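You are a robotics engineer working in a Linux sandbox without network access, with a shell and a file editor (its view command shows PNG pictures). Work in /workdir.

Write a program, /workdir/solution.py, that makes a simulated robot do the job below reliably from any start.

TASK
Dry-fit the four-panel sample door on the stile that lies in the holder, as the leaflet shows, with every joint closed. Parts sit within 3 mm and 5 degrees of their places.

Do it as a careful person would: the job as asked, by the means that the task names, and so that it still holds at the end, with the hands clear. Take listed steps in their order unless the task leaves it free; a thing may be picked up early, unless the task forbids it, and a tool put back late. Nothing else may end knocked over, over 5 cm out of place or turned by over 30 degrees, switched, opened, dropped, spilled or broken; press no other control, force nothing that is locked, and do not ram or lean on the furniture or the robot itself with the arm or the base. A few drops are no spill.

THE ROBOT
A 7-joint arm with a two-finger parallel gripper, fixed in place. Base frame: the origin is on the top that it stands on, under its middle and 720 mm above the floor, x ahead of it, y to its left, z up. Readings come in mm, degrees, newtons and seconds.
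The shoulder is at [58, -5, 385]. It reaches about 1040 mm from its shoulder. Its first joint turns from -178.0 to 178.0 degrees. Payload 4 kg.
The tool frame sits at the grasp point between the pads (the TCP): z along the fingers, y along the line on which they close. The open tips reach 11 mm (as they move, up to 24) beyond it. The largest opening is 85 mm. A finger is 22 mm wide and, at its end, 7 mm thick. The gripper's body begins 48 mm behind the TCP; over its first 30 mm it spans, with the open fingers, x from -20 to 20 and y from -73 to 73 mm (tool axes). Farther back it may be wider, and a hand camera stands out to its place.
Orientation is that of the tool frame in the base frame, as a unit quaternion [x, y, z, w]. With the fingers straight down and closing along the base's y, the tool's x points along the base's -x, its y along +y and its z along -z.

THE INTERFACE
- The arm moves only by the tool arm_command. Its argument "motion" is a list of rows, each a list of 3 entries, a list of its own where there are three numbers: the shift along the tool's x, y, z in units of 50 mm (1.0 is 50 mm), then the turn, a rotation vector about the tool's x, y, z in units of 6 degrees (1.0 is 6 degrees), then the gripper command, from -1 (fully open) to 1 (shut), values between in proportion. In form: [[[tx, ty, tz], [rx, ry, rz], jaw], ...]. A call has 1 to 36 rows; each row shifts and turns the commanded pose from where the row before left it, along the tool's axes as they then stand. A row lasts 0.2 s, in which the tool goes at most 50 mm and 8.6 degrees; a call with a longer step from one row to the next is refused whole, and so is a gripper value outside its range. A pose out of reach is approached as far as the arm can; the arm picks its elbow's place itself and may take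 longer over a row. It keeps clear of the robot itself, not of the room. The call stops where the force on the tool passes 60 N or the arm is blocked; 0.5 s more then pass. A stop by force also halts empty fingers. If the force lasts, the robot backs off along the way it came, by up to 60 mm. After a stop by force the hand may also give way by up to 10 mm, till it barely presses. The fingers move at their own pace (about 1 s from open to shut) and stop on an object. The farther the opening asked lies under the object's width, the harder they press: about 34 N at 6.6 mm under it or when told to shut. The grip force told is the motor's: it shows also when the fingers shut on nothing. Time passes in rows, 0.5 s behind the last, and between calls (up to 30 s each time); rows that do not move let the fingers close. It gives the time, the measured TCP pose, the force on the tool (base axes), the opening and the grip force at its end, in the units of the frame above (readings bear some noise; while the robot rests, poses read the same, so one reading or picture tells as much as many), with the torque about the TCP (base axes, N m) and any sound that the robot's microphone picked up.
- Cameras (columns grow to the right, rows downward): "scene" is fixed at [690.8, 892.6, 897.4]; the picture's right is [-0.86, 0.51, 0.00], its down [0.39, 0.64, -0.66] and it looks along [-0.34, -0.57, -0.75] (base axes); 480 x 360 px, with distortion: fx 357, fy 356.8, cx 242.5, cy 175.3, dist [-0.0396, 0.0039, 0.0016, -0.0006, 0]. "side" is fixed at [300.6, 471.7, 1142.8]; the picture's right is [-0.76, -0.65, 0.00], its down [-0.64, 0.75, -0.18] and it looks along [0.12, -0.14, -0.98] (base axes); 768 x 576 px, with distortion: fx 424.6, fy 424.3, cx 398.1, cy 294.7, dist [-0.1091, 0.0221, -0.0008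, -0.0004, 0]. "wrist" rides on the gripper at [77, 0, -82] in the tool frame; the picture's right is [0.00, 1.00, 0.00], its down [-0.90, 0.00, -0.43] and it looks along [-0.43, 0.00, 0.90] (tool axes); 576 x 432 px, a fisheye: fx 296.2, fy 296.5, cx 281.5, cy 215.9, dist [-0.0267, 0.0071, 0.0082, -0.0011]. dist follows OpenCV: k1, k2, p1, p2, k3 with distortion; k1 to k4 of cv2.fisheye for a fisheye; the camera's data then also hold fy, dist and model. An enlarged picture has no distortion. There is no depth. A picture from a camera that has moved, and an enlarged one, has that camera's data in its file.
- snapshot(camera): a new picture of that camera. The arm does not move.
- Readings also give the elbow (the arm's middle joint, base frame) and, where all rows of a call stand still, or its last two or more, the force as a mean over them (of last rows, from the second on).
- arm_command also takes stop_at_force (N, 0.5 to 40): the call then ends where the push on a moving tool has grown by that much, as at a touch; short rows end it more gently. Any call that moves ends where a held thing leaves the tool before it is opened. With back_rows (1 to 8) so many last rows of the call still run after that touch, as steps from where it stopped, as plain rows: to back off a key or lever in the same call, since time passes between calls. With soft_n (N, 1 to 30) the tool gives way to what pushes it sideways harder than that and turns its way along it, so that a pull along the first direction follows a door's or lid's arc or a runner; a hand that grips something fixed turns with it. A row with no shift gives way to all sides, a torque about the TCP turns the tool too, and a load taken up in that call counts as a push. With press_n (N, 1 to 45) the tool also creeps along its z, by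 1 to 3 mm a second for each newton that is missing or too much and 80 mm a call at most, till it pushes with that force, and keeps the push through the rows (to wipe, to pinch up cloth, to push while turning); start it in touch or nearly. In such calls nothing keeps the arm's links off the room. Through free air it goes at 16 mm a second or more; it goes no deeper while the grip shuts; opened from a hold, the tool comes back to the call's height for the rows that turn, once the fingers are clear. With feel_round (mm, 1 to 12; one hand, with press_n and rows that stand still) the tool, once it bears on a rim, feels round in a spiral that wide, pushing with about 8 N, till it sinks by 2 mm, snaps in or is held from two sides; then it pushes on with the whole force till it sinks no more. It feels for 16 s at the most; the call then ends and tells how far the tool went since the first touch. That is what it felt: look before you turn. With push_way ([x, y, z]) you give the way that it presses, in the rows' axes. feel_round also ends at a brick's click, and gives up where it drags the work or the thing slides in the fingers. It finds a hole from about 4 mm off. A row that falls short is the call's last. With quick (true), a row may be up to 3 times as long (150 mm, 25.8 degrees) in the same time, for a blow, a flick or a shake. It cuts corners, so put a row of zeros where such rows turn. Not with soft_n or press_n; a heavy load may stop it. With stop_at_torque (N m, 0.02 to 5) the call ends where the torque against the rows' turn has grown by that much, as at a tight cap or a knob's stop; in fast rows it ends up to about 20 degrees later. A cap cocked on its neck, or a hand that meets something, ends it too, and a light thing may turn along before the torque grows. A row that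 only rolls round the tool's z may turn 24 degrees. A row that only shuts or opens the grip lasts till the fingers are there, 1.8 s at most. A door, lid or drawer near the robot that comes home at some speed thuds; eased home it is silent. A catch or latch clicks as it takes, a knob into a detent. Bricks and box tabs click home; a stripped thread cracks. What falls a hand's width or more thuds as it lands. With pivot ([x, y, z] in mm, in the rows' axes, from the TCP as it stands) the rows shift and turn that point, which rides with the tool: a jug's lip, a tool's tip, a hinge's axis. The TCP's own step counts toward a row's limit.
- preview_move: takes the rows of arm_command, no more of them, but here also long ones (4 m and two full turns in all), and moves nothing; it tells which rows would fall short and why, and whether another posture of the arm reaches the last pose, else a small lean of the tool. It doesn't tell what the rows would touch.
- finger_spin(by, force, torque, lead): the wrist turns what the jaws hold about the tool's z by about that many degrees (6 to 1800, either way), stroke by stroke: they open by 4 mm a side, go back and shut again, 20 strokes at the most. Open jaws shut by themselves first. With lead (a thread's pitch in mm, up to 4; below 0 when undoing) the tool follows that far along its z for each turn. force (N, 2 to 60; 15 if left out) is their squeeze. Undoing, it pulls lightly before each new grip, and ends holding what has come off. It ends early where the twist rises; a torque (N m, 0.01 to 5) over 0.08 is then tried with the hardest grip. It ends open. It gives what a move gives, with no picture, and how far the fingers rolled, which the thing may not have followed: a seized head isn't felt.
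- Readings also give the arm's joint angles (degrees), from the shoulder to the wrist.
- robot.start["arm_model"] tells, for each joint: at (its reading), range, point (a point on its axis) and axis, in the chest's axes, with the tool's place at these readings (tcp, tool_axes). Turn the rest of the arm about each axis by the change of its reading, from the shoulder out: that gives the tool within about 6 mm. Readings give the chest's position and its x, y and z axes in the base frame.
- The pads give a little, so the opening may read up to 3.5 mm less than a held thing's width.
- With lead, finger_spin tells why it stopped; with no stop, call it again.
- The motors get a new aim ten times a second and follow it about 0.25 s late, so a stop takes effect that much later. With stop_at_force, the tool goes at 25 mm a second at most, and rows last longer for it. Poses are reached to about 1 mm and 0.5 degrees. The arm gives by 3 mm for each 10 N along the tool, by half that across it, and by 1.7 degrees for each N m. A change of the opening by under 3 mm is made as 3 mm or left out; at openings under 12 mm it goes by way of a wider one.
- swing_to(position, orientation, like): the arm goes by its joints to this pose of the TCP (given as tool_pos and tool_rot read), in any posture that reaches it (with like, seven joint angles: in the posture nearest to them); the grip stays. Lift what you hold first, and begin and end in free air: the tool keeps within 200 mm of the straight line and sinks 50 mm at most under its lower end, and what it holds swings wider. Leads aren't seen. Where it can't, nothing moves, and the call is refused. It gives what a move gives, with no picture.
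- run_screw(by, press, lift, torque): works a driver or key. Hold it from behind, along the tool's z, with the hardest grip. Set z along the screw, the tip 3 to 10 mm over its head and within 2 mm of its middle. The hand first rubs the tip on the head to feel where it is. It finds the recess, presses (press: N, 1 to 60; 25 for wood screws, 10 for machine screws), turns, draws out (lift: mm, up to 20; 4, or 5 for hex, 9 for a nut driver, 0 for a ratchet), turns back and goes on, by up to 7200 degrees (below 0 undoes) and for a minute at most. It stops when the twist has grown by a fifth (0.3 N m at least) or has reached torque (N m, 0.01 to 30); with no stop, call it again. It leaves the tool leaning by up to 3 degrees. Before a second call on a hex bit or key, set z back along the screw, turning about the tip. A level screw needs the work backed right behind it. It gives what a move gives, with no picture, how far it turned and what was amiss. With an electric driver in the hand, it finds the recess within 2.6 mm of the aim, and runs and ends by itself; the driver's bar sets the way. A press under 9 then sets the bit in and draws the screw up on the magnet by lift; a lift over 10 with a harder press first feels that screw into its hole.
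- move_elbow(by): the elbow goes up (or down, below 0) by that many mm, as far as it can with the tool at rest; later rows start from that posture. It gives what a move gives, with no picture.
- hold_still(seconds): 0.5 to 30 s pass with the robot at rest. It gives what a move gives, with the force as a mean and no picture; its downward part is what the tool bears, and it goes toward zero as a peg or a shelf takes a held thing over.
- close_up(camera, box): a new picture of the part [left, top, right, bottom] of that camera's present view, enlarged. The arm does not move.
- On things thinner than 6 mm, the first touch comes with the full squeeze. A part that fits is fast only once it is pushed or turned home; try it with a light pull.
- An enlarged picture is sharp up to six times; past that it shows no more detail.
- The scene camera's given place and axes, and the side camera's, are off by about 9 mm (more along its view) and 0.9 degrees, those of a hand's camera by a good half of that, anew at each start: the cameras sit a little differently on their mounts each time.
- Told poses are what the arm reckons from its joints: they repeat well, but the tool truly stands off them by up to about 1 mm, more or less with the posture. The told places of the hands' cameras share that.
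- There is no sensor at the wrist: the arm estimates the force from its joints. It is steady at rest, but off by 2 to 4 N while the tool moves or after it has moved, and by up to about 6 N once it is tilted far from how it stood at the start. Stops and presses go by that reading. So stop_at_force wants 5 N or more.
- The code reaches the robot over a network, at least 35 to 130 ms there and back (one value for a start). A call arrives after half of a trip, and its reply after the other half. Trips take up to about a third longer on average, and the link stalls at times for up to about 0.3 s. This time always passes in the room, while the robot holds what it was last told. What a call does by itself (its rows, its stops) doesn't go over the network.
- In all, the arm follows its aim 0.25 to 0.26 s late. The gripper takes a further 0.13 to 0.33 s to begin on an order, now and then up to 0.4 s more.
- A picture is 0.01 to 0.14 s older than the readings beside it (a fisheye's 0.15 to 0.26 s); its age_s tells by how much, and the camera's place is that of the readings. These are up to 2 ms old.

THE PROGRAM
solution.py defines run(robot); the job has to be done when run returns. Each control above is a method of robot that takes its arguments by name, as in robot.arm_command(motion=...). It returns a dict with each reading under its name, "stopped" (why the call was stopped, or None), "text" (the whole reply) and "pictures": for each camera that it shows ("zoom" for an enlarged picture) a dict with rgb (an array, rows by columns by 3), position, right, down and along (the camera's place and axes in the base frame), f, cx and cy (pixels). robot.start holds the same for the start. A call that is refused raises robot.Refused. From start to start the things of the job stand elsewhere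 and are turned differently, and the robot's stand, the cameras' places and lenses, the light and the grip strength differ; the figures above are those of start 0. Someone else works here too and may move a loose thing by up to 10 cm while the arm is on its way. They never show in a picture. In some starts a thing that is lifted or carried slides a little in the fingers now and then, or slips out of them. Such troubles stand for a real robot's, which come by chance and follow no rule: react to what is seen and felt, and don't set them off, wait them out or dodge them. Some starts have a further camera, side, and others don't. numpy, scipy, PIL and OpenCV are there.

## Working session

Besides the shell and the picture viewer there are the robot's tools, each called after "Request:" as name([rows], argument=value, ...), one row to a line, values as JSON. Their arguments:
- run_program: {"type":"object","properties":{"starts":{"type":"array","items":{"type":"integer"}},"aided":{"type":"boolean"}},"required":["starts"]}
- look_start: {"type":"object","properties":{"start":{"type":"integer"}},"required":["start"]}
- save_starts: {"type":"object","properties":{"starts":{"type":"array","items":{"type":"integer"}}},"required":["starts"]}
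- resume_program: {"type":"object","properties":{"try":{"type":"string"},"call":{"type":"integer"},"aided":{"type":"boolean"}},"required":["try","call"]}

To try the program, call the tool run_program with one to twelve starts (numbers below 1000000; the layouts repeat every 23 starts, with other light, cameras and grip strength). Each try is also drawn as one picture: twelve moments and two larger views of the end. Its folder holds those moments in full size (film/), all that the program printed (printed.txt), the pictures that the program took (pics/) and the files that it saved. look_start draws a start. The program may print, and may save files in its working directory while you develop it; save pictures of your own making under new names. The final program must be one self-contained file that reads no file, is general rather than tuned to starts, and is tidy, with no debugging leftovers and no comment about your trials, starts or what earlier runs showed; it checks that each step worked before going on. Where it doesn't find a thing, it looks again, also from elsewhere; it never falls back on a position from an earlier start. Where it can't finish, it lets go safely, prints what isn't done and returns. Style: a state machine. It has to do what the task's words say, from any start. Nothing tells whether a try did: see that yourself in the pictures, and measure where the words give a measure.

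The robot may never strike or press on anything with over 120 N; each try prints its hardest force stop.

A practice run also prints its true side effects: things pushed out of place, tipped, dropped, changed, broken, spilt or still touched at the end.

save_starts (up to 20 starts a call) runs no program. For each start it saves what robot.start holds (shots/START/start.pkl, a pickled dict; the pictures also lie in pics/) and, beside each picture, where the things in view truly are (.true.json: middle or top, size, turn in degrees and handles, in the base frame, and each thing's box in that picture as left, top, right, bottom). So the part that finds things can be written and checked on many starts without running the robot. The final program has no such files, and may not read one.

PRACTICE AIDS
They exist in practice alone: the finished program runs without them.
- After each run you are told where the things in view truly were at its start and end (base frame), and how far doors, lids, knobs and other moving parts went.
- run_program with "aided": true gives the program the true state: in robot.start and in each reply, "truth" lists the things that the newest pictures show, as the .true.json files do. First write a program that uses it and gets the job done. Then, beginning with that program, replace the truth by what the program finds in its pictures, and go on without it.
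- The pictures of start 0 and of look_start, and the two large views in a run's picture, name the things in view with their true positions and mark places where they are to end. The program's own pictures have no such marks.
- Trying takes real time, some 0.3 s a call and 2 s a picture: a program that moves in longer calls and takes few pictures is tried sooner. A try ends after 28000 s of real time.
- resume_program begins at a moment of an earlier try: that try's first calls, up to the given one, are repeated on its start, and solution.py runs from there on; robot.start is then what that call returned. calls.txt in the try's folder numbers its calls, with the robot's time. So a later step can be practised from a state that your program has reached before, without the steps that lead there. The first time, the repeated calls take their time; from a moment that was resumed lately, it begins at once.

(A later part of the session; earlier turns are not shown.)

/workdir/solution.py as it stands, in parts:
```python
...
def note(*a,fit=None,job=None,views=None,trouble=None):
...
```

Request:
run_program(starts=[173,127,116,104,81,93,77,64], aided=true)

```text
start 173: the program ran to its end; ended at 2516 s after 1114 calls; force stops 0; side effects: none; picture: runs/068_start173/film.png
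truly, at the start (base frame, mm): door stile middle [360.0, 143.0, 20.0], turned 87.0 degrees; wide door rail middle [152.0, -158.0, 104.0], turned 95.0 degrees; lock rail middle [351.0, -142.0, 104.0], turned 95.0 degrees; narrow door rail middle [252.0, -150.0, 104.0], turned 95.0 degrees; short raised panel middle [359.0, 631.0, 47.0], turned 107.0 degrees; short raised panel middle [244.0, 595.0, 47.0], turned 107.0 degrees; short muntin middle [434.0, 364.0, 15.0], turned 82.0 degrees; long raised panel middle [302.0, 613.0, 47.0], turned 107.0 degrees; long raised panel middle [187.0, 577.0, 47.0], turned 107.0 degrees; long muntin middle [441.0, 165.0, 15.0], turned 92.0 degrees; door stile middle [265.0, 220.0, 32.0], turned 90.0 degrees; leaflet middle [-49.0, 463.0, 133.0], turned 91.0 degrees; panel stand middle [273.0, 604.0, 10.0], turned 107.0 degrees
truly, at the end (base frame, mm): door stile middle [265.0, 220.0, 212.0], turned 90.0 degrees; wide door rail middle [265.0, 50.0, 122.0], turned 90.0 degrees; lock rail middle [265.0, 206.0, 122.0], turned 90.0 degrees; narrow door rail middle [266.0, 401.0, 122.0], turned 90.0 degrees; short raised panel middle [265.0, 131.0, 164.0], turned -90.0 degrees; short raised panel middle [265.0, 130.0, 79.0], turned 90.0 degrees; short muntin middle [265.0, 130.0, 122.0], turned 90.0 degrees; long raised panel middle [266.0, 306.0, 164.0], turned -90.0 degrees; long raised panel middle [266.0, 306.0, 79.0], turned 90.0 degrees; long muntin middle [266.0, 306.0, 122.0], turned 90.0 degrees; door stile middle [265.0, 220.0, 32.0], turned 90.0 degrees
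CARRY: the arm stopped short: INDUCED DROP at row 2
CARRY: the arm stopped short: stopped in row 18: the held thing left the tool; the commanded pose is now the measured one
GRASP: the arm stopped short: stopped in row 8: the held thing left the tool; the commanded pose is now the measured one
GRASP: the arm stopped short: stopped in row 8: the held thing left the tool; the commanded pose is now the measured one
CARRY: the arm stopped short: INDUCED DROP at row 1
The door is fitted, with every joint closed.

start 127: the program ran to its end; ended at 1081 s after 575 calls; force stops 0; side effects: none; picture: runs/068_start127/film.png
truly, at the start (base frame, mm): door stile middle [360.0, 143.0, 20.0], turned 87.0 degrees; wide door rail middle [152.0, -158.0, 104.0], turned 95.0 degrees; lock rail middle [351.0, -142.0, 104.0], turned 95.0 degrees; narrow door rail middle [252.0, -150.0, 104.0], turned 95.0 degrees; short raised panel middle [359.0, 631.0, 47.0], turned 107.0 degrees; short raised panel middle [244.0, 595.0, 47.0], turned 107.0 degrees; short muntin middle [434.0, 364.0, 15.0], turned 82.0 degrees; long raised panel middle [302.0, 613.0, 47.0], turned 107.0 degrees; long raised panel middle [187.0, 577.0, 47.0], turned 107.0 degrees; long muntin middle [441.0, 165.0, 15.0], turned 92.0 degrees; door stile middle [265.0, 220.0, 32.0], turned 90.0 degrees; leaflet middle [-49.0, 463.0, 133.0], turned 91.0 degrees; panel stand middle [273.0, 604.0, 10.0], turned 107.0 degrees
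truly, at the end (base frame, mm): door stile middle [266.0, 220.0, 212.0], turned 90.0 degrees; wide door rail middle [266.0, 50.0, 122.0], turned 90.0 degrees; lock rail middle [265.0, 205.0, 122.0], turned 90.0 degrees; narrow door rail middle [265.0, 400.0, 122.0], turned 90.0 degrees; short raised panel middle [266.0, 131.0, 79.0], turned -90.0 degrees; short raised panel middle [266.0, 131.0, 164.0], turned 90.0 degrees; short muntin middle [266.0, 130.0, 122.0], turned 90.0 degrees; long raised panel middle [265.0, 306.0, 79.0], turned -90.0 degrees; long raised panel middle [265.0, 306.0, 164.0], turned -90.0 degrees; long muntin middle [265.0, 306.0, 122.0], turned 90.0 degrees; door stile middle [265.0, 220.0, 32.0], turned 90.0 degrees
CARRY: the arm stopped short: stopped in row 5: the arm was blocked (arm near the robot's body); the commanded pose is now the measured one
GRASP: the grip missed
The door is fitted, with every joint closed.

start 116: the program ran to its end; ended at 1299 s after 726 calls; force stops 0; side effects: none; picture: runs/068_start116/film.png
truly, at the start (base frame, mm): door stile middle [369.0, 289.0, 20.0], turned 91.0 degrees; wide door rail middle [181.0, -120.0, 104.0], turned 118.0 degrees; lock rail middle [357.0, -25.0, 104.0], turned 118.0 degrees; narrow door rail middle [269.0, -72.0, 104.0], turned 118.0 degrees; short raised panel middle [363.0, 677.0, 47.0], turned 113.0 degrees; short raised panel middle [253.0, 629.0, 47.0], turned 113.0 degrees; short muntin middle [423.0, 445.0, 15.0], turned 96.0 degrees; long raised panel middle [308.0, 653.0, 47.0], turned 113.0 degrees; long raised panel middle [198.0, 606.0, 47.0], turned 113.0 degrees; long muntin middle [431.0, 228.0, 15.0], turned 89.0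 degrees; door stile middle [265.0, 270.0, 32.0], turned 90.0 degrees; leaflet middle [-27.0, 541.0, 133.0], turned 93.0 degrees; panel stand middle [280.0, 641.0, 10.0], turned 113.0 degrees
truly, at the end (base frame, mm): door stile middle [266.0, 271.0, 212.0], turned 90.0 degrees; wide door rail middle [265.0, 101.0, 122.0], turned 90.0 degrees; lock rail middle [265.0, 256.0, 122.0], turned 90.0 degrees; narrow door rail middle [266.0, 451.0, 122.0], turned 90.0 degrees; short raised panel middle [265.0, 180.0, 79.0], turned -90.0 degrees; short raised panel middle [265.0, 181.0, 164.0], turned -90.0 degrees; short muntin middle [265.0, 181.0, 122.0], turned -90.0 degrees; long raised panel middle [266.0, 355.0, 164.0], turned -90.0 degrees; long raised panel middle [266.0, 356.0, 79.0], turned -90.0 degrees; long muntin middle [266.0, 356.0, 122.0], turned 90.0 degrees; door stile middle [265.0, 270.0, 32.0], turned 90.0 degrees
CARRY: the arm stopped short: INDUCED DROP at row 3
CARRY: the arm stopped short: INDUCED DROP at row 4
The door is fitted, with every joint closed.

start 104: the program ran to its end; ended at 1327 s after 700 calls; force stops 0; side effects: none; picture: runs/068_start104/film.png
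truly, at the start (base frame, mm): door stile middle [360.0, 143.0, 20.0], turned 87.0 degrees; wide door rail middle [152.0, -158.0, 104.0], turned 95.0 degrees; lock rail middle [351.0, -142.0, 104.0], turned 95.0 degrees; narrow door rail middle [252.0, -150.0, 104.0], turned 95.0 degrees; short raised panel middle [359.0, 631.0, 47.0], turned 107.0 degrees; short raised panel middle [244.0, 595.0, 47.0], turned 107.0 degrees; short muntin middle [434.0, 364.0, 15.0], turned 82.0 degrees; long raised panel middle [302.0, 613.0, 47.0], turned 107.0 degrees; long raised panel middle [187.0, 577.0, 47.0], turned 107.0 degrees; long muntin middle [441.0, 165.0, 15.0], turned 92.0 degrees; door stile middle [265.0, 220.0, 32.0], turned 90.0 degrees; panel stand middle [273.0, 604.0, 10.0], turned 107.0 degrees
truly, at the end (base frame, mm): door stile middle [265.0, 221.0, 212.0], turned 90.0 degrees; wide door rail middle [265.0, 51.0, 122.0], turned 90.0 degrees; lock rail middle [265.0, 206.0, 122.0], turned 90.0 degrees; narrow door rail middle [265.0, 401.0, 122.0], turned 90.0 degrees; short raised panel middle [265.0, 131.0, 79.0], turned -90.0 degrees; short raised panel middle [265.0, 131.0, 164.0], turned 90.0 degrees; short muntin middle [265.0, 131.0, 122.0], turned 90.0 degrees; long raised panel middle [265.0, 306.0, 164.0], turned 90.0 degrees; long raised panel middle [265.0, 306.0, 79.0], turned 90.0 degrees; long muntin middle [265.0, 305.0, 122.0], turned 90.0 degrees; door stile middle [265.0, 221.0, 32.0], turned 90.0 degrees
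CARRY: the arm stopped short: INDUCED DROP at row 9
CARRY: the arm stopped short: INDUCED DROP at row 6
CARRY: the arm stopped short: INDUCED DROP at row 1
The door is fitted, with every joint closed.

start 81: the program ran to its end; ended at 1190 s after 641 calls; force stops 0; side effects: none; picture: runs/068_start81/film.png
truly, at the start (base frame, mm): door stile middle [360.0, 143.0, 20.0], turned 87.0 degrees; wide door rail middle [152.0, -158.0, 104.0], turned 95.0 degrees; lock rail middle [351.0, -142.0, 104.0], turned 95.0 degrees; narrow door rail middle [252.0, -150.0, 104.0], turned 95.0 degrees; short raised panel middle [359.0, 631.0, 47.0], turned 107.0 degrees; short raised panel middle [244.0, 595.0, 47.0], turned 107.0 degrees; short muntin middle [434.0, 364.0, 15.0], turned 82.0 degrees; long raised panel middle [302.0, 613.0, 47.0], turned 107.0 degrees; long raised panel middle [187.0, 577.0, 47.0], turned 107.0 degrees; long muntin middle [441.0, 165.0, 15.0], turned 92.0 degrees; door stile middle [265.0, 220.0, 32.0], turned 90.0 degrees; leaflet middle [-49.0, 463.0, 133.0], turned 91.0 degrees
truly, at the end (base frame, mm): door stile middle [265.0, 221.0, 212.0], turned 90.0 degrees; wide door rail middle [265.0, 50.0, 122.0], turned 90.0 degrees; lock rail middle [265.0, 206.0, 122.0], turned 90.0 degrees; narrow door rail middle [265.0, 401.0, 122.0], turned 90.0 degrees; short raised panel middle [265.0, 130.0, 79.0], turned -90.0 degrees; short raised panel middle [265.0, 131.0, 164.0], turned 90.0 degrees; short muntin middle [265.0, 131.0, 122.0], turned 90.0 degrees; long raised panel middle [265.0, 305.0, 164.0], turned 90.0 degrees; long raised panel middle [265.0, 306.0, 79.0], turned 90.0 degrees; long muntin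 middle [265.0, 306.0, 122.0], turned 90.0 degrees; door stile middle [265.0, 220.0, 32.0], turned 90.0 degrees
CARRY: the arm stopped short: INDUCED DROP at row 9
CARRY: the arm stopped short: it could not follow
The door is fitted, with every joint closed.

start 93: the program ran to its end; ended at 1402 s after 705 calls; force stops 0; side effects: none; picture: runs/068_start93/film.png
truly, at the start (base frame, mm): door stile middle [369.0, 289.0, 20.0], turned 91.0 degrees; wide door rail middle [181.0, -120.0, 104.0], turned 118.0 degrees; lock rail middle [357.0, -25.0, 104.0], turned 118.0 degrees; narrow door rail middle [269.0, -72.0, 104.0], turned 118.0 degrees; short raised panel middle [363.0, 677.0, 47.0], turned 113.0 degrees; short raised panel middle [253.0, 629.0, 47.0], turned 113.0 degrees; short muntin middle [423.0, 445.0, 15.0], turned 96.0 degrees; long raised panel middle [308.0, 653.0, 47.0], turned 113.0 degrees; long raised panel middle [198.0, 606.0, 47.0], turned 113.0 degrees; long muntin middle [431.0, 228.0, 15.0], turned 89.0 degrees; door stile middle [265.0, 270.0, 32.0], turned 90.0 degrees; leaflet middle [-27.0, 541.0, 133.0], turned 93.0 degrees; panel stand middle [280.0, 641.0, 10.0], turned 113.0 degrees
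truly, at the end (base frame, mm): door stile middle [265.0, 271.0, 212.0], turned 90.0 degrees; wide door rail middle [265.0, 100.0, 122.0], turned 90.0 degrees; lock rail middle [265.0, 255.0, 122.0], turned 90.0 degrees; narrow door rail middle [265.0, 451.0, 122.0], turned 90.0 degrees; short raised panel middle [265.0, 180.0, 164.0], turned -90.0 degrees; short raised panel middle [265.0, 180.0, 79.0], turned -90.0 degrees; short muntin middle [265.0, 180.0, 122.0], turned 90.0 degrees; long raised panel middle [265.0, 355.0, 164.0], turned -90.0 degrees; long raised panel middle [265.0, 355.0, 79.0], turned -90.0 degrees; long muntin middle [265.0, 356.0, 122.0], turned 90.0 degrees; door stile middle [265.0, 270.0, 32.0], turned 90.0 degrees
CARRY: the arm stopped short: INDUCED DROP at row 4
CARRY: the arm stopped short: INDUCED DROP at row 13
The door is fitted, with every joint closed.

start 77: the program ran to its end; ended at 1996 s after 917 calls; force stops 0; side effects: none; picture: runs/068_start77/film.png
truly, at the start (base frame, mm): door stile middle [357.0, 260.0, 20.0], turned 89.0 degrees; wide door rail middle [189.0, -48.0, 104.0], turned 91.0 degrees; lock rail middle [389.0, -45.0, 104.0], turned 91.0 degrees; narrow door rail middle [289.0, -46.0, 104.0], turned 91.0 degrees; short raised panel middle [346.0, 654.0, 47.0], turned 87.0 degrees; short raised panel middle [226.0, 661.0, 47.0], turned 87.0 degrees; short muntin middle [429.0, 420.0, 15.0], turned 74.0 degrees; long raised panel middle [286.0, 658.0, 47.0], turned 87.0 degrees; long raised panel middle [166.0, 665.0, 47.0], turned 87.0 degrees; long muntin middle [430.0, 237.0, 15.0], turned 93.0 degrees; door stile middle [265.0, 270.0, 32.0], turned 90.0 degrees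; rail block middle [289.0, -46.0, 17.0], turned 91.0 degrees; leaflet middle [17.0, 509.0, 133.0], turned 89.0 degrees
truly, at the end (base frame, mm): door stile middle [265.0, 270.0, 212.0], turned 90.0 degrees; wide door rail middle [265.0, 100.0, 122.0], turned 90.0 degrees; lock rail middle [265.0, 255.0, 122.0], turned 90.0 degrees; narrow door rail middle [265.0, 451.0, 122.0], turned 90.0 degrees; short raised panel middle [265.0, 180.0, 79.0], turned -90.0 degrees; short raised panel middle [265.0, 180.0, 164.0], turned -90.0 degrees; short muntin middle [265.0, 180.0, 122.0], turned 90.0 degrees; long raised panel middle [265.0, 355.0, 79.0], turned -90.0 degrees; long raised panel middle [265.0, 356.0, 164.0], turned 90.0 degrees; long muntin middle [265.0, 356.0, 122.0], turned 90.0 degrees; door stile middle [265.0, 270.0, 32.0], turned 90.0 degrees
CARRY: the arm stopped short: INDUCED DROP at row 0
CARRY: the arm stopped short: INDUCED DROP at row 0
GRASP: the grip missed
CARRY: the arm stopped short: INDUCED DROP at row 0
The door is fitted, with every joint closed.

start 64: the program ran to its end; ended at 1506 s after 778 calls; force stops 0; side effects: none; picture: runs/068_start64/film.png
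truly, at the start (base frame, mm): door stile middle [362.0, 281.0, 20.0], turned 89.0 degrees; wide door rail middle [178.0, -59.0, 104.0], turned 68.0 degrees; lock rail middle [363.0, -135.0, 104.0], turned 68.0 degrees; narrow door rail middle [271.0, -97.0, 104.0], turned 68.0 degrees; short raised panel middle [327.0, 591.0, 47.0], turned 91.0 degrees; short raised panel middle [207.0, 588.0, 47.0], turned 91.0 degrees; short muntin middle [442.0, 438.0, 15.0], turned 93.0 degrees; long raised panel middle [267.0, 590.0, 47.0], turned 91.0 degrees; long raised panel middle [147.0, 587.0, 47.0], turned 91.0 degrees; long muntin middle [427.0, 236.0, 15.0], turned 92.0 degrees; door stile middle [265.0, 270.0, 32.0], turned 90.0 degrees; rail block middle [271.0, -97.0, 17.0], turned 68.0 degrees
truly, at the end (base frame, mm): door stile middle [266.0, 270.0, 212.0], turned 90.0 degrees; wide door rail middle [266.0, 100.0, 122.0], turned 90.0 degrees; lock rail middle [266.0, 255.0, 122.0], turned -90.0 degrees; narrow door rail middle [266.0, 450.0, 122.0], turned 90.0 degrees; short raised panel middle [266.0, 181.0, 164.0], turned -90.0 degrees; short raised panel middle [265.0, 181.0, 79.0], turned -90.0 degrees; short muntin middle [265.0, 181.0, 122.0], turned 90.0 degrees; long raised panel middle [266.0, 356.0, 79.0], turned -90.0 degrees; long raised panel middle [266.0, 355.0, 164.0], turned 90.0 degrees; long muntin middle [266.0, 356.0, 122.0], turned 90.0 degrees; door stile middle [265.0, 270.0, 32.0], turned 90.0 degrees
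CARRY: the arm stopped short: INDUCED DROP at row 6
CARRY: the arm stopped short: INDUCED DROP at row 0
GRASP: the arm stopped short: stopped in row 7: the held thing left the tool; the commanded pose is now the measured one
CARRY: the arm stopped short: INDUCED DROP at row 1
ALIGN: the arm stopped short: stopped in row 8: the held thing left the tool; the commanded pose is now the measured one
The door is fitted, with every joint closed.
```

```bash
cd /workdir && grep -B4 -A5 "could not follow" runs/068_start81/log.txt | cut -c1-170; echo; grep -m1 -B3 -A8 "near the robot" runs/068_start127/log.txt | cut -c1-170; grep -H "WITH PART\|HEMMED" runs/068_*/log.txt | cut -c1-170; cp -r src dev/src_v13; python3 dev/final.py; cp solution.py dev/final_v5.py; grep -c "note(" solution.py
```

```text
TROUBLE Trouble('the arm stopped short: INDUCED DROP at row 9')
== RECOVER narrow rail (step 2) 161.4 [11.3, 21.1, -12.5, 125.0, -2.7, 51.2, -19.2]
== CARRY narrow rail (step 2) 165.2 [11.9, 18.8, -12.4, 123.6, -2.3, 55.4, -20.7]
SHORT [ -3.6  -0.7 -16.1  -1.4   0.3   0.7] [ 0.1 -6.4 49.6] None
TROUBLE Trouble('the arm stopped short: it could not follow')
== RECOVER narrow rail (step 2) 168.8 [44.7, 38.6, -14.8, 87.8, -5.3, 66.4, -55.2]
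== INSPECT narrow rail (step 2) 177.1 [43.8, 31.2, -15.7, 79.8, -7.1, 81.1, -56.5]
swing [43.8, 31.2, -15.7, 79.8, -7.1, 81.1, -56.5] [ 49.  35.   0.  77. -15.  82. 135.]
swing [ 48.57  33.89   0.    74.19 -14.91  85.6  134.33] [47.1, 34.0, -2.1, 74.0, -14.0, 85.6, 133.6] None [ 0.08 -0.17 -0.5  -0.    0.15  0.07]
leg False [46.9, 35.2, -2.6, 77.3, -13.8, 81.0, 134.5] [228.9, 173.0, 729.1]

leg True [68.0, 36.6, 17.8, 80.1, -17.8, 63.6, -2.3] [160.0, 231.8, 720.9]
leg True [82.4, 22.7, 41.4, 107.1, -13.6, 61.2, -61.0] [88.9, 164.0, 771.1]
elbow 9.677681763637679 [76.0, 21.2, 32.2, 106.8, -9.7, 60.5, -65.4] None [-0.13 -0.25 -0.18  0.2   0.04 -0.43]
SHORT [-129.5  -21.5  -31.6    2.3   -7.1  -48.3] [ 1.2  1.4 -1.6] stopped in row 5: the arm was blocked (arm near the robot's body); the commanded pose is now the measur
TROUBLE Trouble("the arm stopped short: stopped in row 5: the arm was blocked (arm near the robot's body); the commanded pose is now the measured one")
== RECOVER short panel (step 3) 390.9 [79.0, 17.5, 37.2, 111.9, -6.4, 60.5, -81.0]
freed [123.3, 181.1, 759.9] [72.8, 26.6, 35.3, 92.4, -10.3, 71.8, -77.7] None
elbow 8.546506426125347 [69.2, 25.7, 29.7, 92.3, -7.8, 71.4, -80.3] None [ 0.76 -0.6  -0.32  0.15  0.07  0.01]
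== CARRY short panel (step 3) 400.3 [69.2, 25.7, 29.7, 92.3, -7.8, 71.4, -80.3]
leg True [79.0, 6.2, 41.6, 126.1, 9.0, 59.3, -132.5] [76.0, 47.0, 803.1]
== ALIGN short panel (step 3) 403.3 [79.0, 6.2, 41.6, 126.1, 9.0, 59.3, -132.5]
   fit [-0.59  0.63  0.58  0.    0.02  0.08] sup [0.98 0.93 0.96 0.92 0.99 0.94] seen [ 3. 91.  6. 68.  2. 38.] score 0.94 #56
runs/068_start77/log.txt:SWING WITH PART [82.8, 72.2, -4.7, 67.8, 1.5, -4.9, 5.0] [85. 70.  0. 49. 49. 69. 69.]
2437 lines; long: []
0
```

Request:
run_program(starts=[184,185,186,187,188,189,190,191,192,193,194,195])

```text
start 184: the program ran to its end; ended at 932 s after 546 calls; force stops 0; side effects: none; picture: runs/069_start184/film.png
truly, at the start (base frame, mm): door stile middle [368.0, 292.0, 20.0], turned 93.0 degrees; wide door rail middle [223.0, -103.0, 104.0], turned 92.0 degrees; lock rail middle [423.0, -96.0, 104.0], turned 92.0 degrees; narrow door rail middle [323.0, -99.0, 104.0], turned 92.0 degrees; short raised panel middle [395.0, 632.0, 47.0], turned 101.0 degrees; short raised panel middle [277.0, 609.0, 47.0], turned 101.0 degrees; short muntin middle [433.0, 411.0, 15.0], turned 85.0 degrees; long raised panel middle [336.0, 621.0, 47.0], turned 101.0 degrees; long raised panel middle [218.0, 597.0, 47.0], turned 101.0 degrees; long muntin middle [428.0, 190.0, 15.0], turned 95.0 degrees; door stile middle [265.0, 270.0, 32.0], turned 90.0 degrees; leaflet middle [45.0, 552.0, 133.0], turned 97.0 degrees
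truly, at the end (base frame, mm): door stile middle [266.0, 271.0, 212.0], turned 90.0 degrees; wide door rail middle [265.0, 101.0, 122.0], turned 90.0 degrees; lock rail middle [265.0, 256.0, 122.0], turned 90.0 degrees; narrow door rail middle [266.0, 451.0, 122.0], turned 90.0 degrees; short raised panel middle [265.0, 181.0, 164.0], turned -90.0 degrees; short raised panel middle [265.0, 181.0, 79.0], turned -90.0 degrees; short muntin middle [265.0, 181.0, 122.0], turned 90.0 degrees; long raised panel middle [266.0, 356.0, 79.0], turned -90.0 degrees; long raised panel middle [265.0, 355.0, 164.0], turned 90.0 degrees; long muntin middle [266.0, 356.0, 122.0], turned 90.0 degrees; door stile middle [265.0, 270.0, 32.0], turned 90.0 degrees
CARRY: the arm stopped short: stopped in row 1: the arm was blocked (arm near the robot's body); the commanded pose is now the measured one
The door is fitted, with every joint closed.

start 185: the program ran to its end; ended at 885 s after 509 calls; force stops 0; side effects: none; picture: runs/069_start185/film.png
truly, at the start (base frame, mm): door stile middle [369.0, 289.0, 20.0], turned 91.0 degrees; wide door rail middle [181.0, -120.0, 104.0], turned 118.0 degrees; lock rail middle [357.0, -25.0, 104.0], turned 118.0 degrees; narrow door rail middle [269.0, -72.0, 104.0], turned 118.0 degrees; short raised panel middle [363.0, 677.0, 47.0], turned 113.0 degrees; short raised panel middle [253.0, 629.0, 47.0], turned 113.0 degrees; short muntin middle [423.0, 445.0, 15.0], turned 96.0 degrees; long raised panel middle [308.0, 653.0, 47.0], turned 113.0 degrees; long raised panel middle [198.0, 606.0, 47.0], turned 113.0 degrees; long muntin middle [431.0, 228.0, 15.0], turned 89.0 degrees; door stile middle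 [265.0, 270.0, 32.0], turned 90.0 degrees; leaflet middle [-27.0, 541.0, 133.0], turned 93.0 degrees; panel stand middle [280.0, 641.0, 10.0], turned 113.0 degrees
truly, at the end (base frame, mm): door stile middle [265.0, 270.0, 212.0], turned 90.0 degrees; wide door rail middle [265.0, 100.0, 122.0], turned 90.0 degrees; lock rail middle [265.0, 256.0, 122.0], turned 90.0 degrees; narrow door rail middle [265.0, 451.0, 122.0], turned 90.0 degrees; short raised panel middle [265.0, 180.0, 164.0], turned -90.0 degrees; short raised panel middle [265.0, 180.0, 79.0], turned -90.0 degrees; short muntin middle [265.0, 181.0, 122.0], turned 90.0 degrees; long raised panel middle [265.0, 355.0, 164.0], turned -90.0 degrees; long raised panel middle [265.0, 355.0, 79.0], turned -90.0 degrees; long muntin middle [265.0, 356.0, 122.0], turned 90.0 degrees; door stile middle [265.0, 270.0, 32.0], turned 90.0 degrees
The door is fitted, with every joint closed.

start 186: the program ran to its end; ended at 961 s after 537 calls; force stops 0; side effects: none; picture: runs/069_start186/film.png
truly, at the start (base frame, mm): door stile middle [365.0, -146.0, 20.0], turned 47.0 degrees; wide door rail middle [-55.0, -218.0, 104.0], turned 53.0 degrees; lock rail middle [105.0, -338.0, 104.0], turned 53.0 degrees; narrow door rail middle [25.0, -278.0, 104.0], turned 53.0 degrees; short raised panel middle [684.0, 148.0, 47.0], turned 61.0 degrees; short raised panel middle [579.0, 206.0, 47.0], turned 61.0 degrees; short muntin middle [537.0, -76.0, 15.0], turned 43.0 degrees; long raised panel middle [631.0, 177.0, 47.0], turned 61.0 degrees; long raised panel middle [526.0, 235.0, 47.0], turned 61.0 degrees; long muntin middle [341.0, -262.0, 15.0], turned 49.0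 degrees; door stile middle [308.0, -67.0, 32.0], turned 45.0 degrees
truly, at the end (base frame, mm): door stile middle [308.0, -68.0, 212.0], turned 45.0 degrees; wide door rail middle [187.0, -188.0, 122.0], turned 45.0 degrees; lock rail middle [297.0, -78.0, 122.0], turned 45.0 degrees; narrow door rail middle [435.0, 60.0, 122.0], turned 45.0 degrees; short raised panel middle [244.0, -131.0, 164.0], turned -135.0 degrees; short raised panel middle [244.0, -131.0, 79.0], turned 45.0 degrees; short muntin middle [243.0, -132.0, 122.0], turned 45.0 degrees; long raised panel middle [367.0, -8.0, 164.0], turned 45.0 degrees; long raised panel middle [367.0, -8.0, 79.0], turned 45.0 degrees; long muntin middle [367.0, -8.0, 122.0], turned -135.0 degrees; door stile middle [308.0, -67.0, 32.0], turned 45.0 degrees
The door is fitted, with every joint closed.

start 187: the program ran to its end; ended at 884 s after 510 calls; force stops 0; side effects: none; picture: runs/069_start187/film.png
truly, at the start (base frame, mm): door stile middle [349.0, 273.0, 20.0], turned 91.0 degrees; wide door rail middle [186.0, -90.0, 104.0], turned 84.0 degrees; lock rail middle [385.0, -110.0, 104.0], turned 84.0 degrees; narrow door rail middle [285.0, -100.0, 104.0], turned 84.0 degrees; short raised panel middle [372.0, 652.0, 47.0], turned 104.0 degrees; short raised panel middle [255.0, 623.0, 47.0], turned 104.0 degrees; short muntin middle [413.0, 388.0, 15.0], turned 92.0 degrees; long raised panel middle [313.0, 638.0, 47.0], turned 104.0 degrees; long raised panel middle [197.0, 608.0, 47.0], turned 104.0 degrees; long muntin middle [422.0, 146.0, 15.0], turned 89.0 degrees; door stile middle [265.0, 270.0, 32.0], turned 90.0 degrees; rail block middle [285.0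, -100.0, 17.0], turned 84.0 degrees
truly, at the end (base frame, mm): door stile middle [266.0, 270.0, 212.0], turned 90.0 degrees; wide door rail middle [266.0, 100.0, 122.0], turned 90.0 degrees; lock rail middle [266.0, 255.0, 122.0], turned 90.0 degrees; narrow door rail middle [266.0, 450.0, 122.0], turned 90.0 degrees; short raised panel middle [265.0, 180.0, 79.0], turned -90.0 degrees; short raised panel middle [265.0, 180.0, 164.0], turned -90.0 degrees; short muntin middle [265.0, 181.0, 122.0], turned 90.0 degrees; long raised panel middle [265.0, 355.0, 79.0], turned -90.0 degrees; long raised panel middle [266.0, 355.0, 164.0], turned -90.0 degrees; long muntin middle [266.0, 356.0, 122.0], turned 90.0 degrees; door stile middle [265.0, 270.0, 32.0], turned 90.0 degrees
The door is fitted, with every joint closed.

start 188: the program ran to its end; ended at 923 s after 539 calls; force stops 0; side effects: none; picture: runs/069_start188/film.png
truly, at the start (base frame, mm): door stile middle [367.0, 257.0, 20.0], turned 88.0 degrees; wide door rail middle [178.0, -50.0, 104.0], turned 68.0 degrees; lock rail middle [364.0, -125.0, 104.0], turned 68.0 degrees; narrow door rail middle [271.0, -88.0, 104.0], turned 68.0 degrees; short raised panel middle [355.0, 624.0, 47.0], turned 82.0 degrees; short raised panel middle [237.0, 641.0, 47.0], turned 82.0 degrees; short muntin middle [448.0, 425.0, 15.0], turned 88.0 degrees; long raised panel middle [296.0, 633.0, 47.0], turned 82.0 degrees; long raised panel middle [177.0, 650.0, 47.0], turned 82.0 degrees; long muntin middle [438.0, 151.0, 15.0], turned 87.0 degrees; door stile middle [265.0, 270.0, 32.0], turned 90.0 degrees; rail block middle [271.0, -88.0, 17.0], turned 68.0 degrees
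truly, at the end (base frame, mm): door stile middle [265.0, 271.0, 212.0], turned 90.0 degrees; wide door rail middle [265.0, 101.0, 122.0], turned 90.0 degrees; lock rail middle [265.0, 256.0, 122.0], turned 90.0 degrees; narrow door rail middle [265.0, 451.0, 122.0], turned 90.0 degrees; short raised panel middle [265.0, 181.0, 164.0], turned -90.0 degrees; short raised panel middle [265.0, 180.0, 79.0], turned -90.0 degrees; short muntin middle [265.0, 181.0, 122.0], turned 90.0 degrees; long raised panel middle [265.0, 357.0, 164.0], turned 90.0 degrees; long raised panel middle [265.0, 356.0, 79.0], turned -90.0 degrees; long muntin middle [265.0, 356.0, 122.0], turned 90.0 degrees; door stile middle [265.0, 271.0, 32.0], turned 90.0 degrees
The door is fitted, with every joint closed.

start 189: the program ran to its end; ended at 915 s after 526 calls; force stops 0; side effects: none; picture: runs/069_start189/film.png
truly, at the start (base frame, mm): door stile middle [370.0, -136.0, 20.0], turned 44.0 degrees; wide door rail middle [-38.0, -240.0, 104.0], turned 63.0 degrees; lock rail middle [141.0, -330.0, 104.0], turned 63.0 degrees; narrow door rail middle [52.0, -285.0, 104.0], turned 63.0 degrees; short raised panel middle [611.0, 60.0, 47.0], turned 14.0 degrees; short raised panel middle [582.0, 177.0, 47.0], turned 14.0 degrees; short muntin middle [485.0, -108.0, 15.0], turned 38.0 degrees; long raised panel middle [596.0, 118.0, 47.0], turned 14.0 degrees; long raised panel middle [567.0, 235.0, 47.0], turned 14.0 degrees; long muntin middle [357.0, -239.0, 15.0], turned 34.0 degrees; door stile middle [308.0, -67.0, 32.0], turned 45.0 degrees; leaflet middle [309.0, 292.0, 133.0], turned 58.0 degrees; panel stand middle [589.0, 147.0, 10.0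], turned 14.0 degrees
truly, at the end (base frame, mm): door stile middle [308.0, -68.0, 212.0], turned 45.0 degrees; wide door rail middle [187.0, -188.0, 122.0], turned 45.0 degrees; lock rail middle [297.0, -78.0, 122.0], turned 45.0 degrees; narrow door rail middle [435.0, 60.0, 122.0], turned 45.0 degrees; short raised panel middle [244.0, -131.0, 164.0], turned 45.0 degrees; short raised panel middle [244.0, -131.0, 79.0], turned -135.0 degrees; short muntin middle [244.0, -131.0, 122.0], turned 45.0 degrees; long raised panel middle [368.0, -7.0, 79.0], turned -135.0 degrees; long raised panel middle [368.0, -8.0, 164.0], turned 45.0 degrees; long muntin middle [368.0, -7.0, 122.0], turned 45.0 degrees; door stile middle [308.0, -67.0, 32.0], turned 45.0 degrees
The door is fitted, with every joint closed.

start 190: the program ran to its end; ended at 952 s after 524 calls; force stops 0; side effects: none; picture: runs/069_start190/film.png
truly, at the start (base frame, mm): door stile middle [365.0, 259.0, 20.0], turned 92.0 degrees; wide door rail middle [204.0, -123.0, 104.0], turned 111.0 degrees; lock rail middle [390.0, -50.0, 104.0], turned 111.0 degrees; narrow door rail middle [297.0, -87.0, 104.0], turned 111.0 degrees; short raised panel middle [332.0, 587.0, 47.0], turned 82.0 degrees; short raised panel middle [213.0, 604.0, 47.0], turned 82.0 degrees; short muntin middle [429.0, 444.0, 15.0], turned 80.0 degrees; long raised panel middle [272.0, 595.0, 47.0], turned 82.0 degrees; long raised panel middle [153.0, 613.0, 47.0], turned 82.0 degrees; long muntin middle [425.0, 206.0, 15.0], turned 84.0 degrees; door stile middle [265.0, 270.0, 32.0], turned 90.0 degrees; panel stand middle [243.0, 600.0, 10.0], turned 82.0 degrees; leaflet middle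 [-41.0, 554.0, 133.0], turned 95.0 degrees
truly, at the end (base frame, mm): door stile middle [265.0, 271.0, 212.0], turned 90.0 degrees; wide door rail middle [265.0, 101.0, 122.0], turned 90.0 degrees; lock rail middle [265.0, 256.0, 122.0], turned 90.0 degrees; narrow door rail middle [265.0, 451.0, 122.0], turned 90.0 degrees; short raised panel middle [265.0, 181.0, 164.0], turned -90.0 degrees; short raised panel middle [265.0, 181.0, 79.0], turned -90.0 degrees; short muntin middle [265.0, 181.0, 122.0], turned 90.0 degrees; long raised panel middle [265.0, 355.0, 79.0], turned -90.0 degrees; long raised panel middle [265.0, 356.0, 164.0], turned 90.0 degrees; long muntin middle [265.0, 357.0, 122.0], turned 90.0 degrees; door stile middle [265.0, 270.0, 32.0], turned 90.0 degrees
The door is fitted, with every joint closed.

start 191: the program ran to its end; ended at 1442 s after 956 calls; force stops 0; side effects: none; picture: runs/069_start191/film.png
truly, at the start (base frame, mm): door stile middle [388.0, -142.0, 20.0], turned 45.0 degrees; wide door rail middle [-54.0, -225.0, 104.0], turned 59.0 degrees; lock rail middle [117.0, -330.0, 104.0], turned 59.0 degrees; narrow door rail middle [31.0, -278.0, 104.0], turned 59.0 degrees; short raised panel middle [624.0, 156.0, 47.0], turned 68.0 degrees; short raised panel middle [513.0, 202.0, 47.0], turned 68.0 degrees; short muntin middle [530.0, -84.0, 15.0], turned 35.0 degrees; long raised panel middle [569.0, 179.0, 47.0], turned 68.0 degrees; long raised panel middle [458.0, 224.0, 47.0], turned 68.0 degrees; long muntin middle [369.0, -231.0, 15.0], turned 47.0 degrees; door stile middle [308.0, -67.0, 32.0], turned 45.0 degrees
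truly, at the end (base frame, mm): door stile middle [308.0, -67.0, 212.0], turned 45.0 degrees; wide door rail middle [188.0, -187.0, 122.0], turned 45.0 degrees; lock rail middle [298.0, -78.0, 122.0], turned 45.0 degrees; narrow door rail middle [435.0, 60.0, 122.0], turned 45.0 degrees; short raised panel middle [245.0, -130.0, 164.0], turned 45.0 degrees; short raised panel middle [245.0, -131.0, 79.0], turned 45.0 degrees; short muntin middle [245.0, -131.0, 122.0], turned 45.0 degrees; long raised panel middle [368.0, -7.0, 164.0], turned 45.0 degrees; long raised panel middle [368.0, -7.0, 79.0], turned 45.0 degrees; long muntin middle [368.0, -7.0, 122.0], turned 45.0 degrees; door stile middle [308.0, -67.0, 32.0], turned 45.0 degrees
The door is fitted, with every joint closed.

start 192: the program ran to its end; ended at 956 s after 535 calls; force stops 0; side effects: none; picture: runs/069_start192/film.png
truly, at the start (base frame, mm): door stile middle [357.0, 260.0, 20.0], turned 89.0 degrees; wide door rail middle [189.0, -48.0, 104.0], turned 91.0 degrees; lock rail middle [389.0, -45.0, 104.0], turned 91.0 degrees; narrow door rail middle [289.0, -46.0, 104.0], turned 91.0 degrees; short raised panel middle [346.0, 654.0, 47.0], turned 87.0 degrees; short raised panel middle [226.0, 661.0, 47.0], turned 87.0 degrees; short muntin middle [429.0, 420.0, 15.0], turned 74.0 degrees; long raised panel middle [286.0, 658.0, 47.0], turned 87.0 degrees; long raised panel middle [166.0, 665.0, 47.0], turned 87.0 degrees; long muntin middle [430.0, 237.0, 15.0], turned 93.0 degrees; door stile middle [265.0, 270.0, 32.0], turned 90.0 degrees; rail block middle [289.0, -46.0, 17.0], turned 91.0 degrees
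truly, at the end (base frame, mm): door stile middle [265.0, 270.0, 212.0], turned 90.0 degrees; wide door rail middle [265.0, 100.0, 122.0], turned 90.0 degrees; lock rail middle [265.0, 255.0, 122.0], turned 90.0 degrees; narrow door rail middle [265.0, 450.0, 122.0], turned 90.0 degrees; short raised panel middle [265.0, 180.0, 79.0], turned -90.0 degrees; short raised panel middle [265.0, 180.0, 164.0], turned -90.0 degrees; short muntin middle [265.0, 180.0, 122.0], turned 90.0 degrees; long raised panel middle [265.0, 355.0, 164.0], turned -90.0 degrees; long raised panel middle [265.0, 355.0, 79.0], turned -90.0 degrees; long muntin middle [265.0, 355.0, 122.0], turned 90.0 degrees; door stile middle [265.0, 270.0, 32.0], turned 90.0 degrees
The door is fitted, with every joint closed.

start 193: the program ran to its end; ended at 1629 s after 1005 calls; force stops 0; side effects: none; picture: runs/069_start193/film.png
truly, at the start (base frame, mm): door stile middle [363.0, 268.0, 20.0], turned 94.0 degrees; wide door rail middle [171.0, -198.0, 104.0], turned 117.0 degrees; lock rail middle [350.0, -107.0, 104.0], turned 117.0 degrees; narrow door rail middle [261.0, -153.0, 104.0], turned 117.0 degrees; short raised panel middle [394.0, 585.0, 47.0], turned 78.0 degrees; short raised panel middle [277.0, 611.0, 47.0], turned 78.0 degrees; short muntin middle [427.0, 344.0, 15.0], turned 92.0 degrees; long raised panel middle [335.0, 598.0, 47.0], turned 78.0 degrees; long raised panel middle [218.0, 623.0, 47.0], turned 78.0 degrees; long muntin middle [424.0, 153.0, 15.0], turned 86.0 degrees; door stile middle [265.0, 220.0, 32.0], turned 90.0 degrees; leaflet middle [14.0, 532.0, 133.0], turned 91.0 degrees; panel stand middle [306.0, 604.0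, 10.0], turned 78.0 degrees
truly, at the end (base frame, mm): door stile middle [265.0, 221.0, 212.0], turned 90.0 degrees; wide door rail middle [265.0, 51.0, 122.0], turned 90.0 degrees; lock rail middle [265.0, 206.0, 122.0], turned 90.0 degrees; narrow door rail middle [265.0, 401.0, 122.0], turned 90.0 degrees; short raised panel middle [265.0, 131.0, 164.0], turned -90.0 degrees; short raised panel middle [265.0, 131.0, 79.0], turned -90.0 degrees; short muntin middle [265.0, 131.0, 122.0], turned 90.0 degrees; long raised panel middle [265.0, 305.0, 164.0], turned 90.0 degrees; long raised panel middle [265.0, 306.0, 79.0], turned -90.0 degrees; long muntin middle [265.0, 306.0, 122.0], turned 90.0 degrees; door stile middle [265.0, 221.0, 32.0], turned 90.0 degrees
The door is fitted, with every joint closed.

start 194: the program ran to its end; ended at 1003 s after 524 calls; force stops 0; side effects: none; picture: runs/069_start194/film.png
truly, at the start (base frame, mm): door stile middle [366.0, 314.0, 20.0], turned 88.0 degrees; wide door rail middle [205.0, -72.0, 104.0], turned 75.0 degrees; lock rail middle [398.0, -123.0, 104.0], turned 75.0 degrees; narrow door rail middle [302.0, -98.0, 104.0], turned 75.0 degrees; short raised panel middle [361.0, 657.0, 47.0], turned 86.0 degrees; short raised panel middle [242.0, 666.0, 47.0], turned 86.0 degrees; short muntin middle [431.0, 382.0, 15.0], turned 91.0 degrees; long raised panel middle [302.0, 661.0, 47.0], turned 86.0 degrees; long raised panel middle [182.0, 670.0, 47.0], turned 86.0 degrees; long muntin middle [428.0, 137.0, 15.0], turned 98.0 degrees; door stile middle [265.0, 270.0, 32.0], turned 90.0 degrees; leaflet middle [-61.0, 552.0, 133.0], turned 89.0 degrees; panel stand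 middle [272.0, 663.0, 10.0], turned 86.0 degrees
truly, at the end (base frame, mm): door stile middle [265.0, 270.0, 212.0], turned 90.0 degrees; wide door rail middle [265.0, 100.0, 122.0], turned 90.0 degrees; lock rail middle [265.0, 255.0, 122.0], turned 90.0 degrees; narrow door rail middle [265.0, 450.0, 122.0], turned 90.0 degrees; short raised panel middle [265.0, 180.0, 79.0], turned -90.0 degrees; short raised panel middle [265.0, 180.0, 164.0], turned -90.0 degrees; short muntin middle [265.0, 181.0, 122.0], turned 90.0 degrees; long raised panel middle [265.0, 355.0, 164.0], turned -90.0 degrees; long raised panel middle [265.0, 355.0, 79.0], turned -90.0 degrees; long muntin middle [265.0, 355.0, 122.0], turned 90.0 degrees; door stile middle [265.0, 270.0, 32.0], turned 90.0 degrees
The door is fitted, with every joint closed.

start 195: the program ran to its end; ended at 915 s after 526 calls; force stops 0; side effects: none; picture: runs/069_start195/film.png
truly, at the start (base frame, mm): door stile middle [372.0, 302.0, 20.0], turned 91.0 degrees; wide door rail middle [167.0, -107.0, 104.0], turned 103.0 degrees; lock rail middle [362.0, -60.0, 104.0], turned 103.0 degrees; narrow door rail middle [265.0, -83.0, 104.0], turned 103.0 degrees; short raised panel middle [410.0, 648.0, 47.0], turned 92.0 degrees; short raised panel middle [290.0, 644.0, 47.0], turned 92.0 degrees; short muntin middle [421.0, 382.0, 15.0], turned 91.0 degrees; long raised panel middle [350.0, 646.0, 47.0], turned 92.0 degrees; long raised panel middle [230.0, 642.0, 47.0], turned 92.0 degrees; long muntin middle [438.0, 186.0, 15.0], turned 87.0 degrees; door stile middle [265.0, 270.0, 32.0], turned 90.0 degrees
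truly, at the end (base frame, mm): door stile middle [265.0, 271.0, 212.0], turned 90.0 degrees; wide door rail middle [265.0, 100.0, 122.0], turned 90.0 degrees; lock rail middle [265.0, 255.0, 122.0], turned 90.0 degrees; narrow door rail middle [265.0, 450.0, 122.0], turned 90.0 degrees; short raised panel middle [265.0, 181.0, 79.0], turned -90.0 degrees; short raised panel middle [265.0, 180.0, 164.0], turned -90.0 degrees; short muntin middle [265.0, 180.0, 122.0], turned 90.0 degrees; long raised panel middle [265.0, 355.0, 79.0], turned -90.0 degrees; long raised panel middle [265.0, 355.0, 164.0], turned 90.0 degrees; long muntin middle [265.0, 356.0, 122.0], turned 90.0 degrees; door stile middle [265.0, 270.0, 32.0], turned 90.0 degrees
The door is fitted, with every joint closed.
```

```bash
cd /workdir && cmp solution.py dev/final_v5.py && echo same && wc -l solution.py && cat dev/sum.sh && ls
```

```text
same
2437 solution.py
for d in /workdir/runs/$1*; do echo "#### $d"; python3 - $d ${2:-200} <<'P'
import sys,re
out=[];line=''
for l in open(sys.argv[1]+'/log.txt'):
    w=l.split()
    if l.startswith('INDUCE'): out.append(line); line='DROP %s %s:'%(w[1],w[2])
    elif l.startswith('found'): line+=' found(%s)'%','.join(str(round(float(x))) for x in re.findall(r'-?[\d.]+',l)[:3])
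    elif l.startswith('no plan'): line+=' NOPLAN'
    elif l.startswith('plan'):
        m=re.search(r'short \S+ (\w+) \[(.*?)\] tilts (\S+) (\S+)',l); z=round(float(m.group(2).split()[2]))
        if m.group(1)!='seat' or float(w[1])>12: line+=' %s@%d(%d/%d)'%(m.group(1),z,float(m.group(3)),float(m.group(4)))
    elif l.startswith('MET'): line+=' MET'
    elif l.startswith('BLOCKED'): line+=' blk'
    elif l.startswith('gap'): line+=' g%.0f'%max(float(x) for x in re.findall(r'-?[\d.]+',l)[:2])
    elif l.startswith('swing refused'): line+=' noswing'
    elif l.startswith('==') and w[1] in('SURVEY','MAKE_ROOM','DRAG','PARK','SET_DOWN','GIVE_UP','RECOVER'): line+=' '+{'SURVEY':'S','RECOVER':'R'}.get(w[1],w[1])
out.append(line)
for o in out: print(' ',o[:int(sys.argv[2])])
P
done
build.sh
dev
pics
replays
runs
shots
solution.py
src
start0
```

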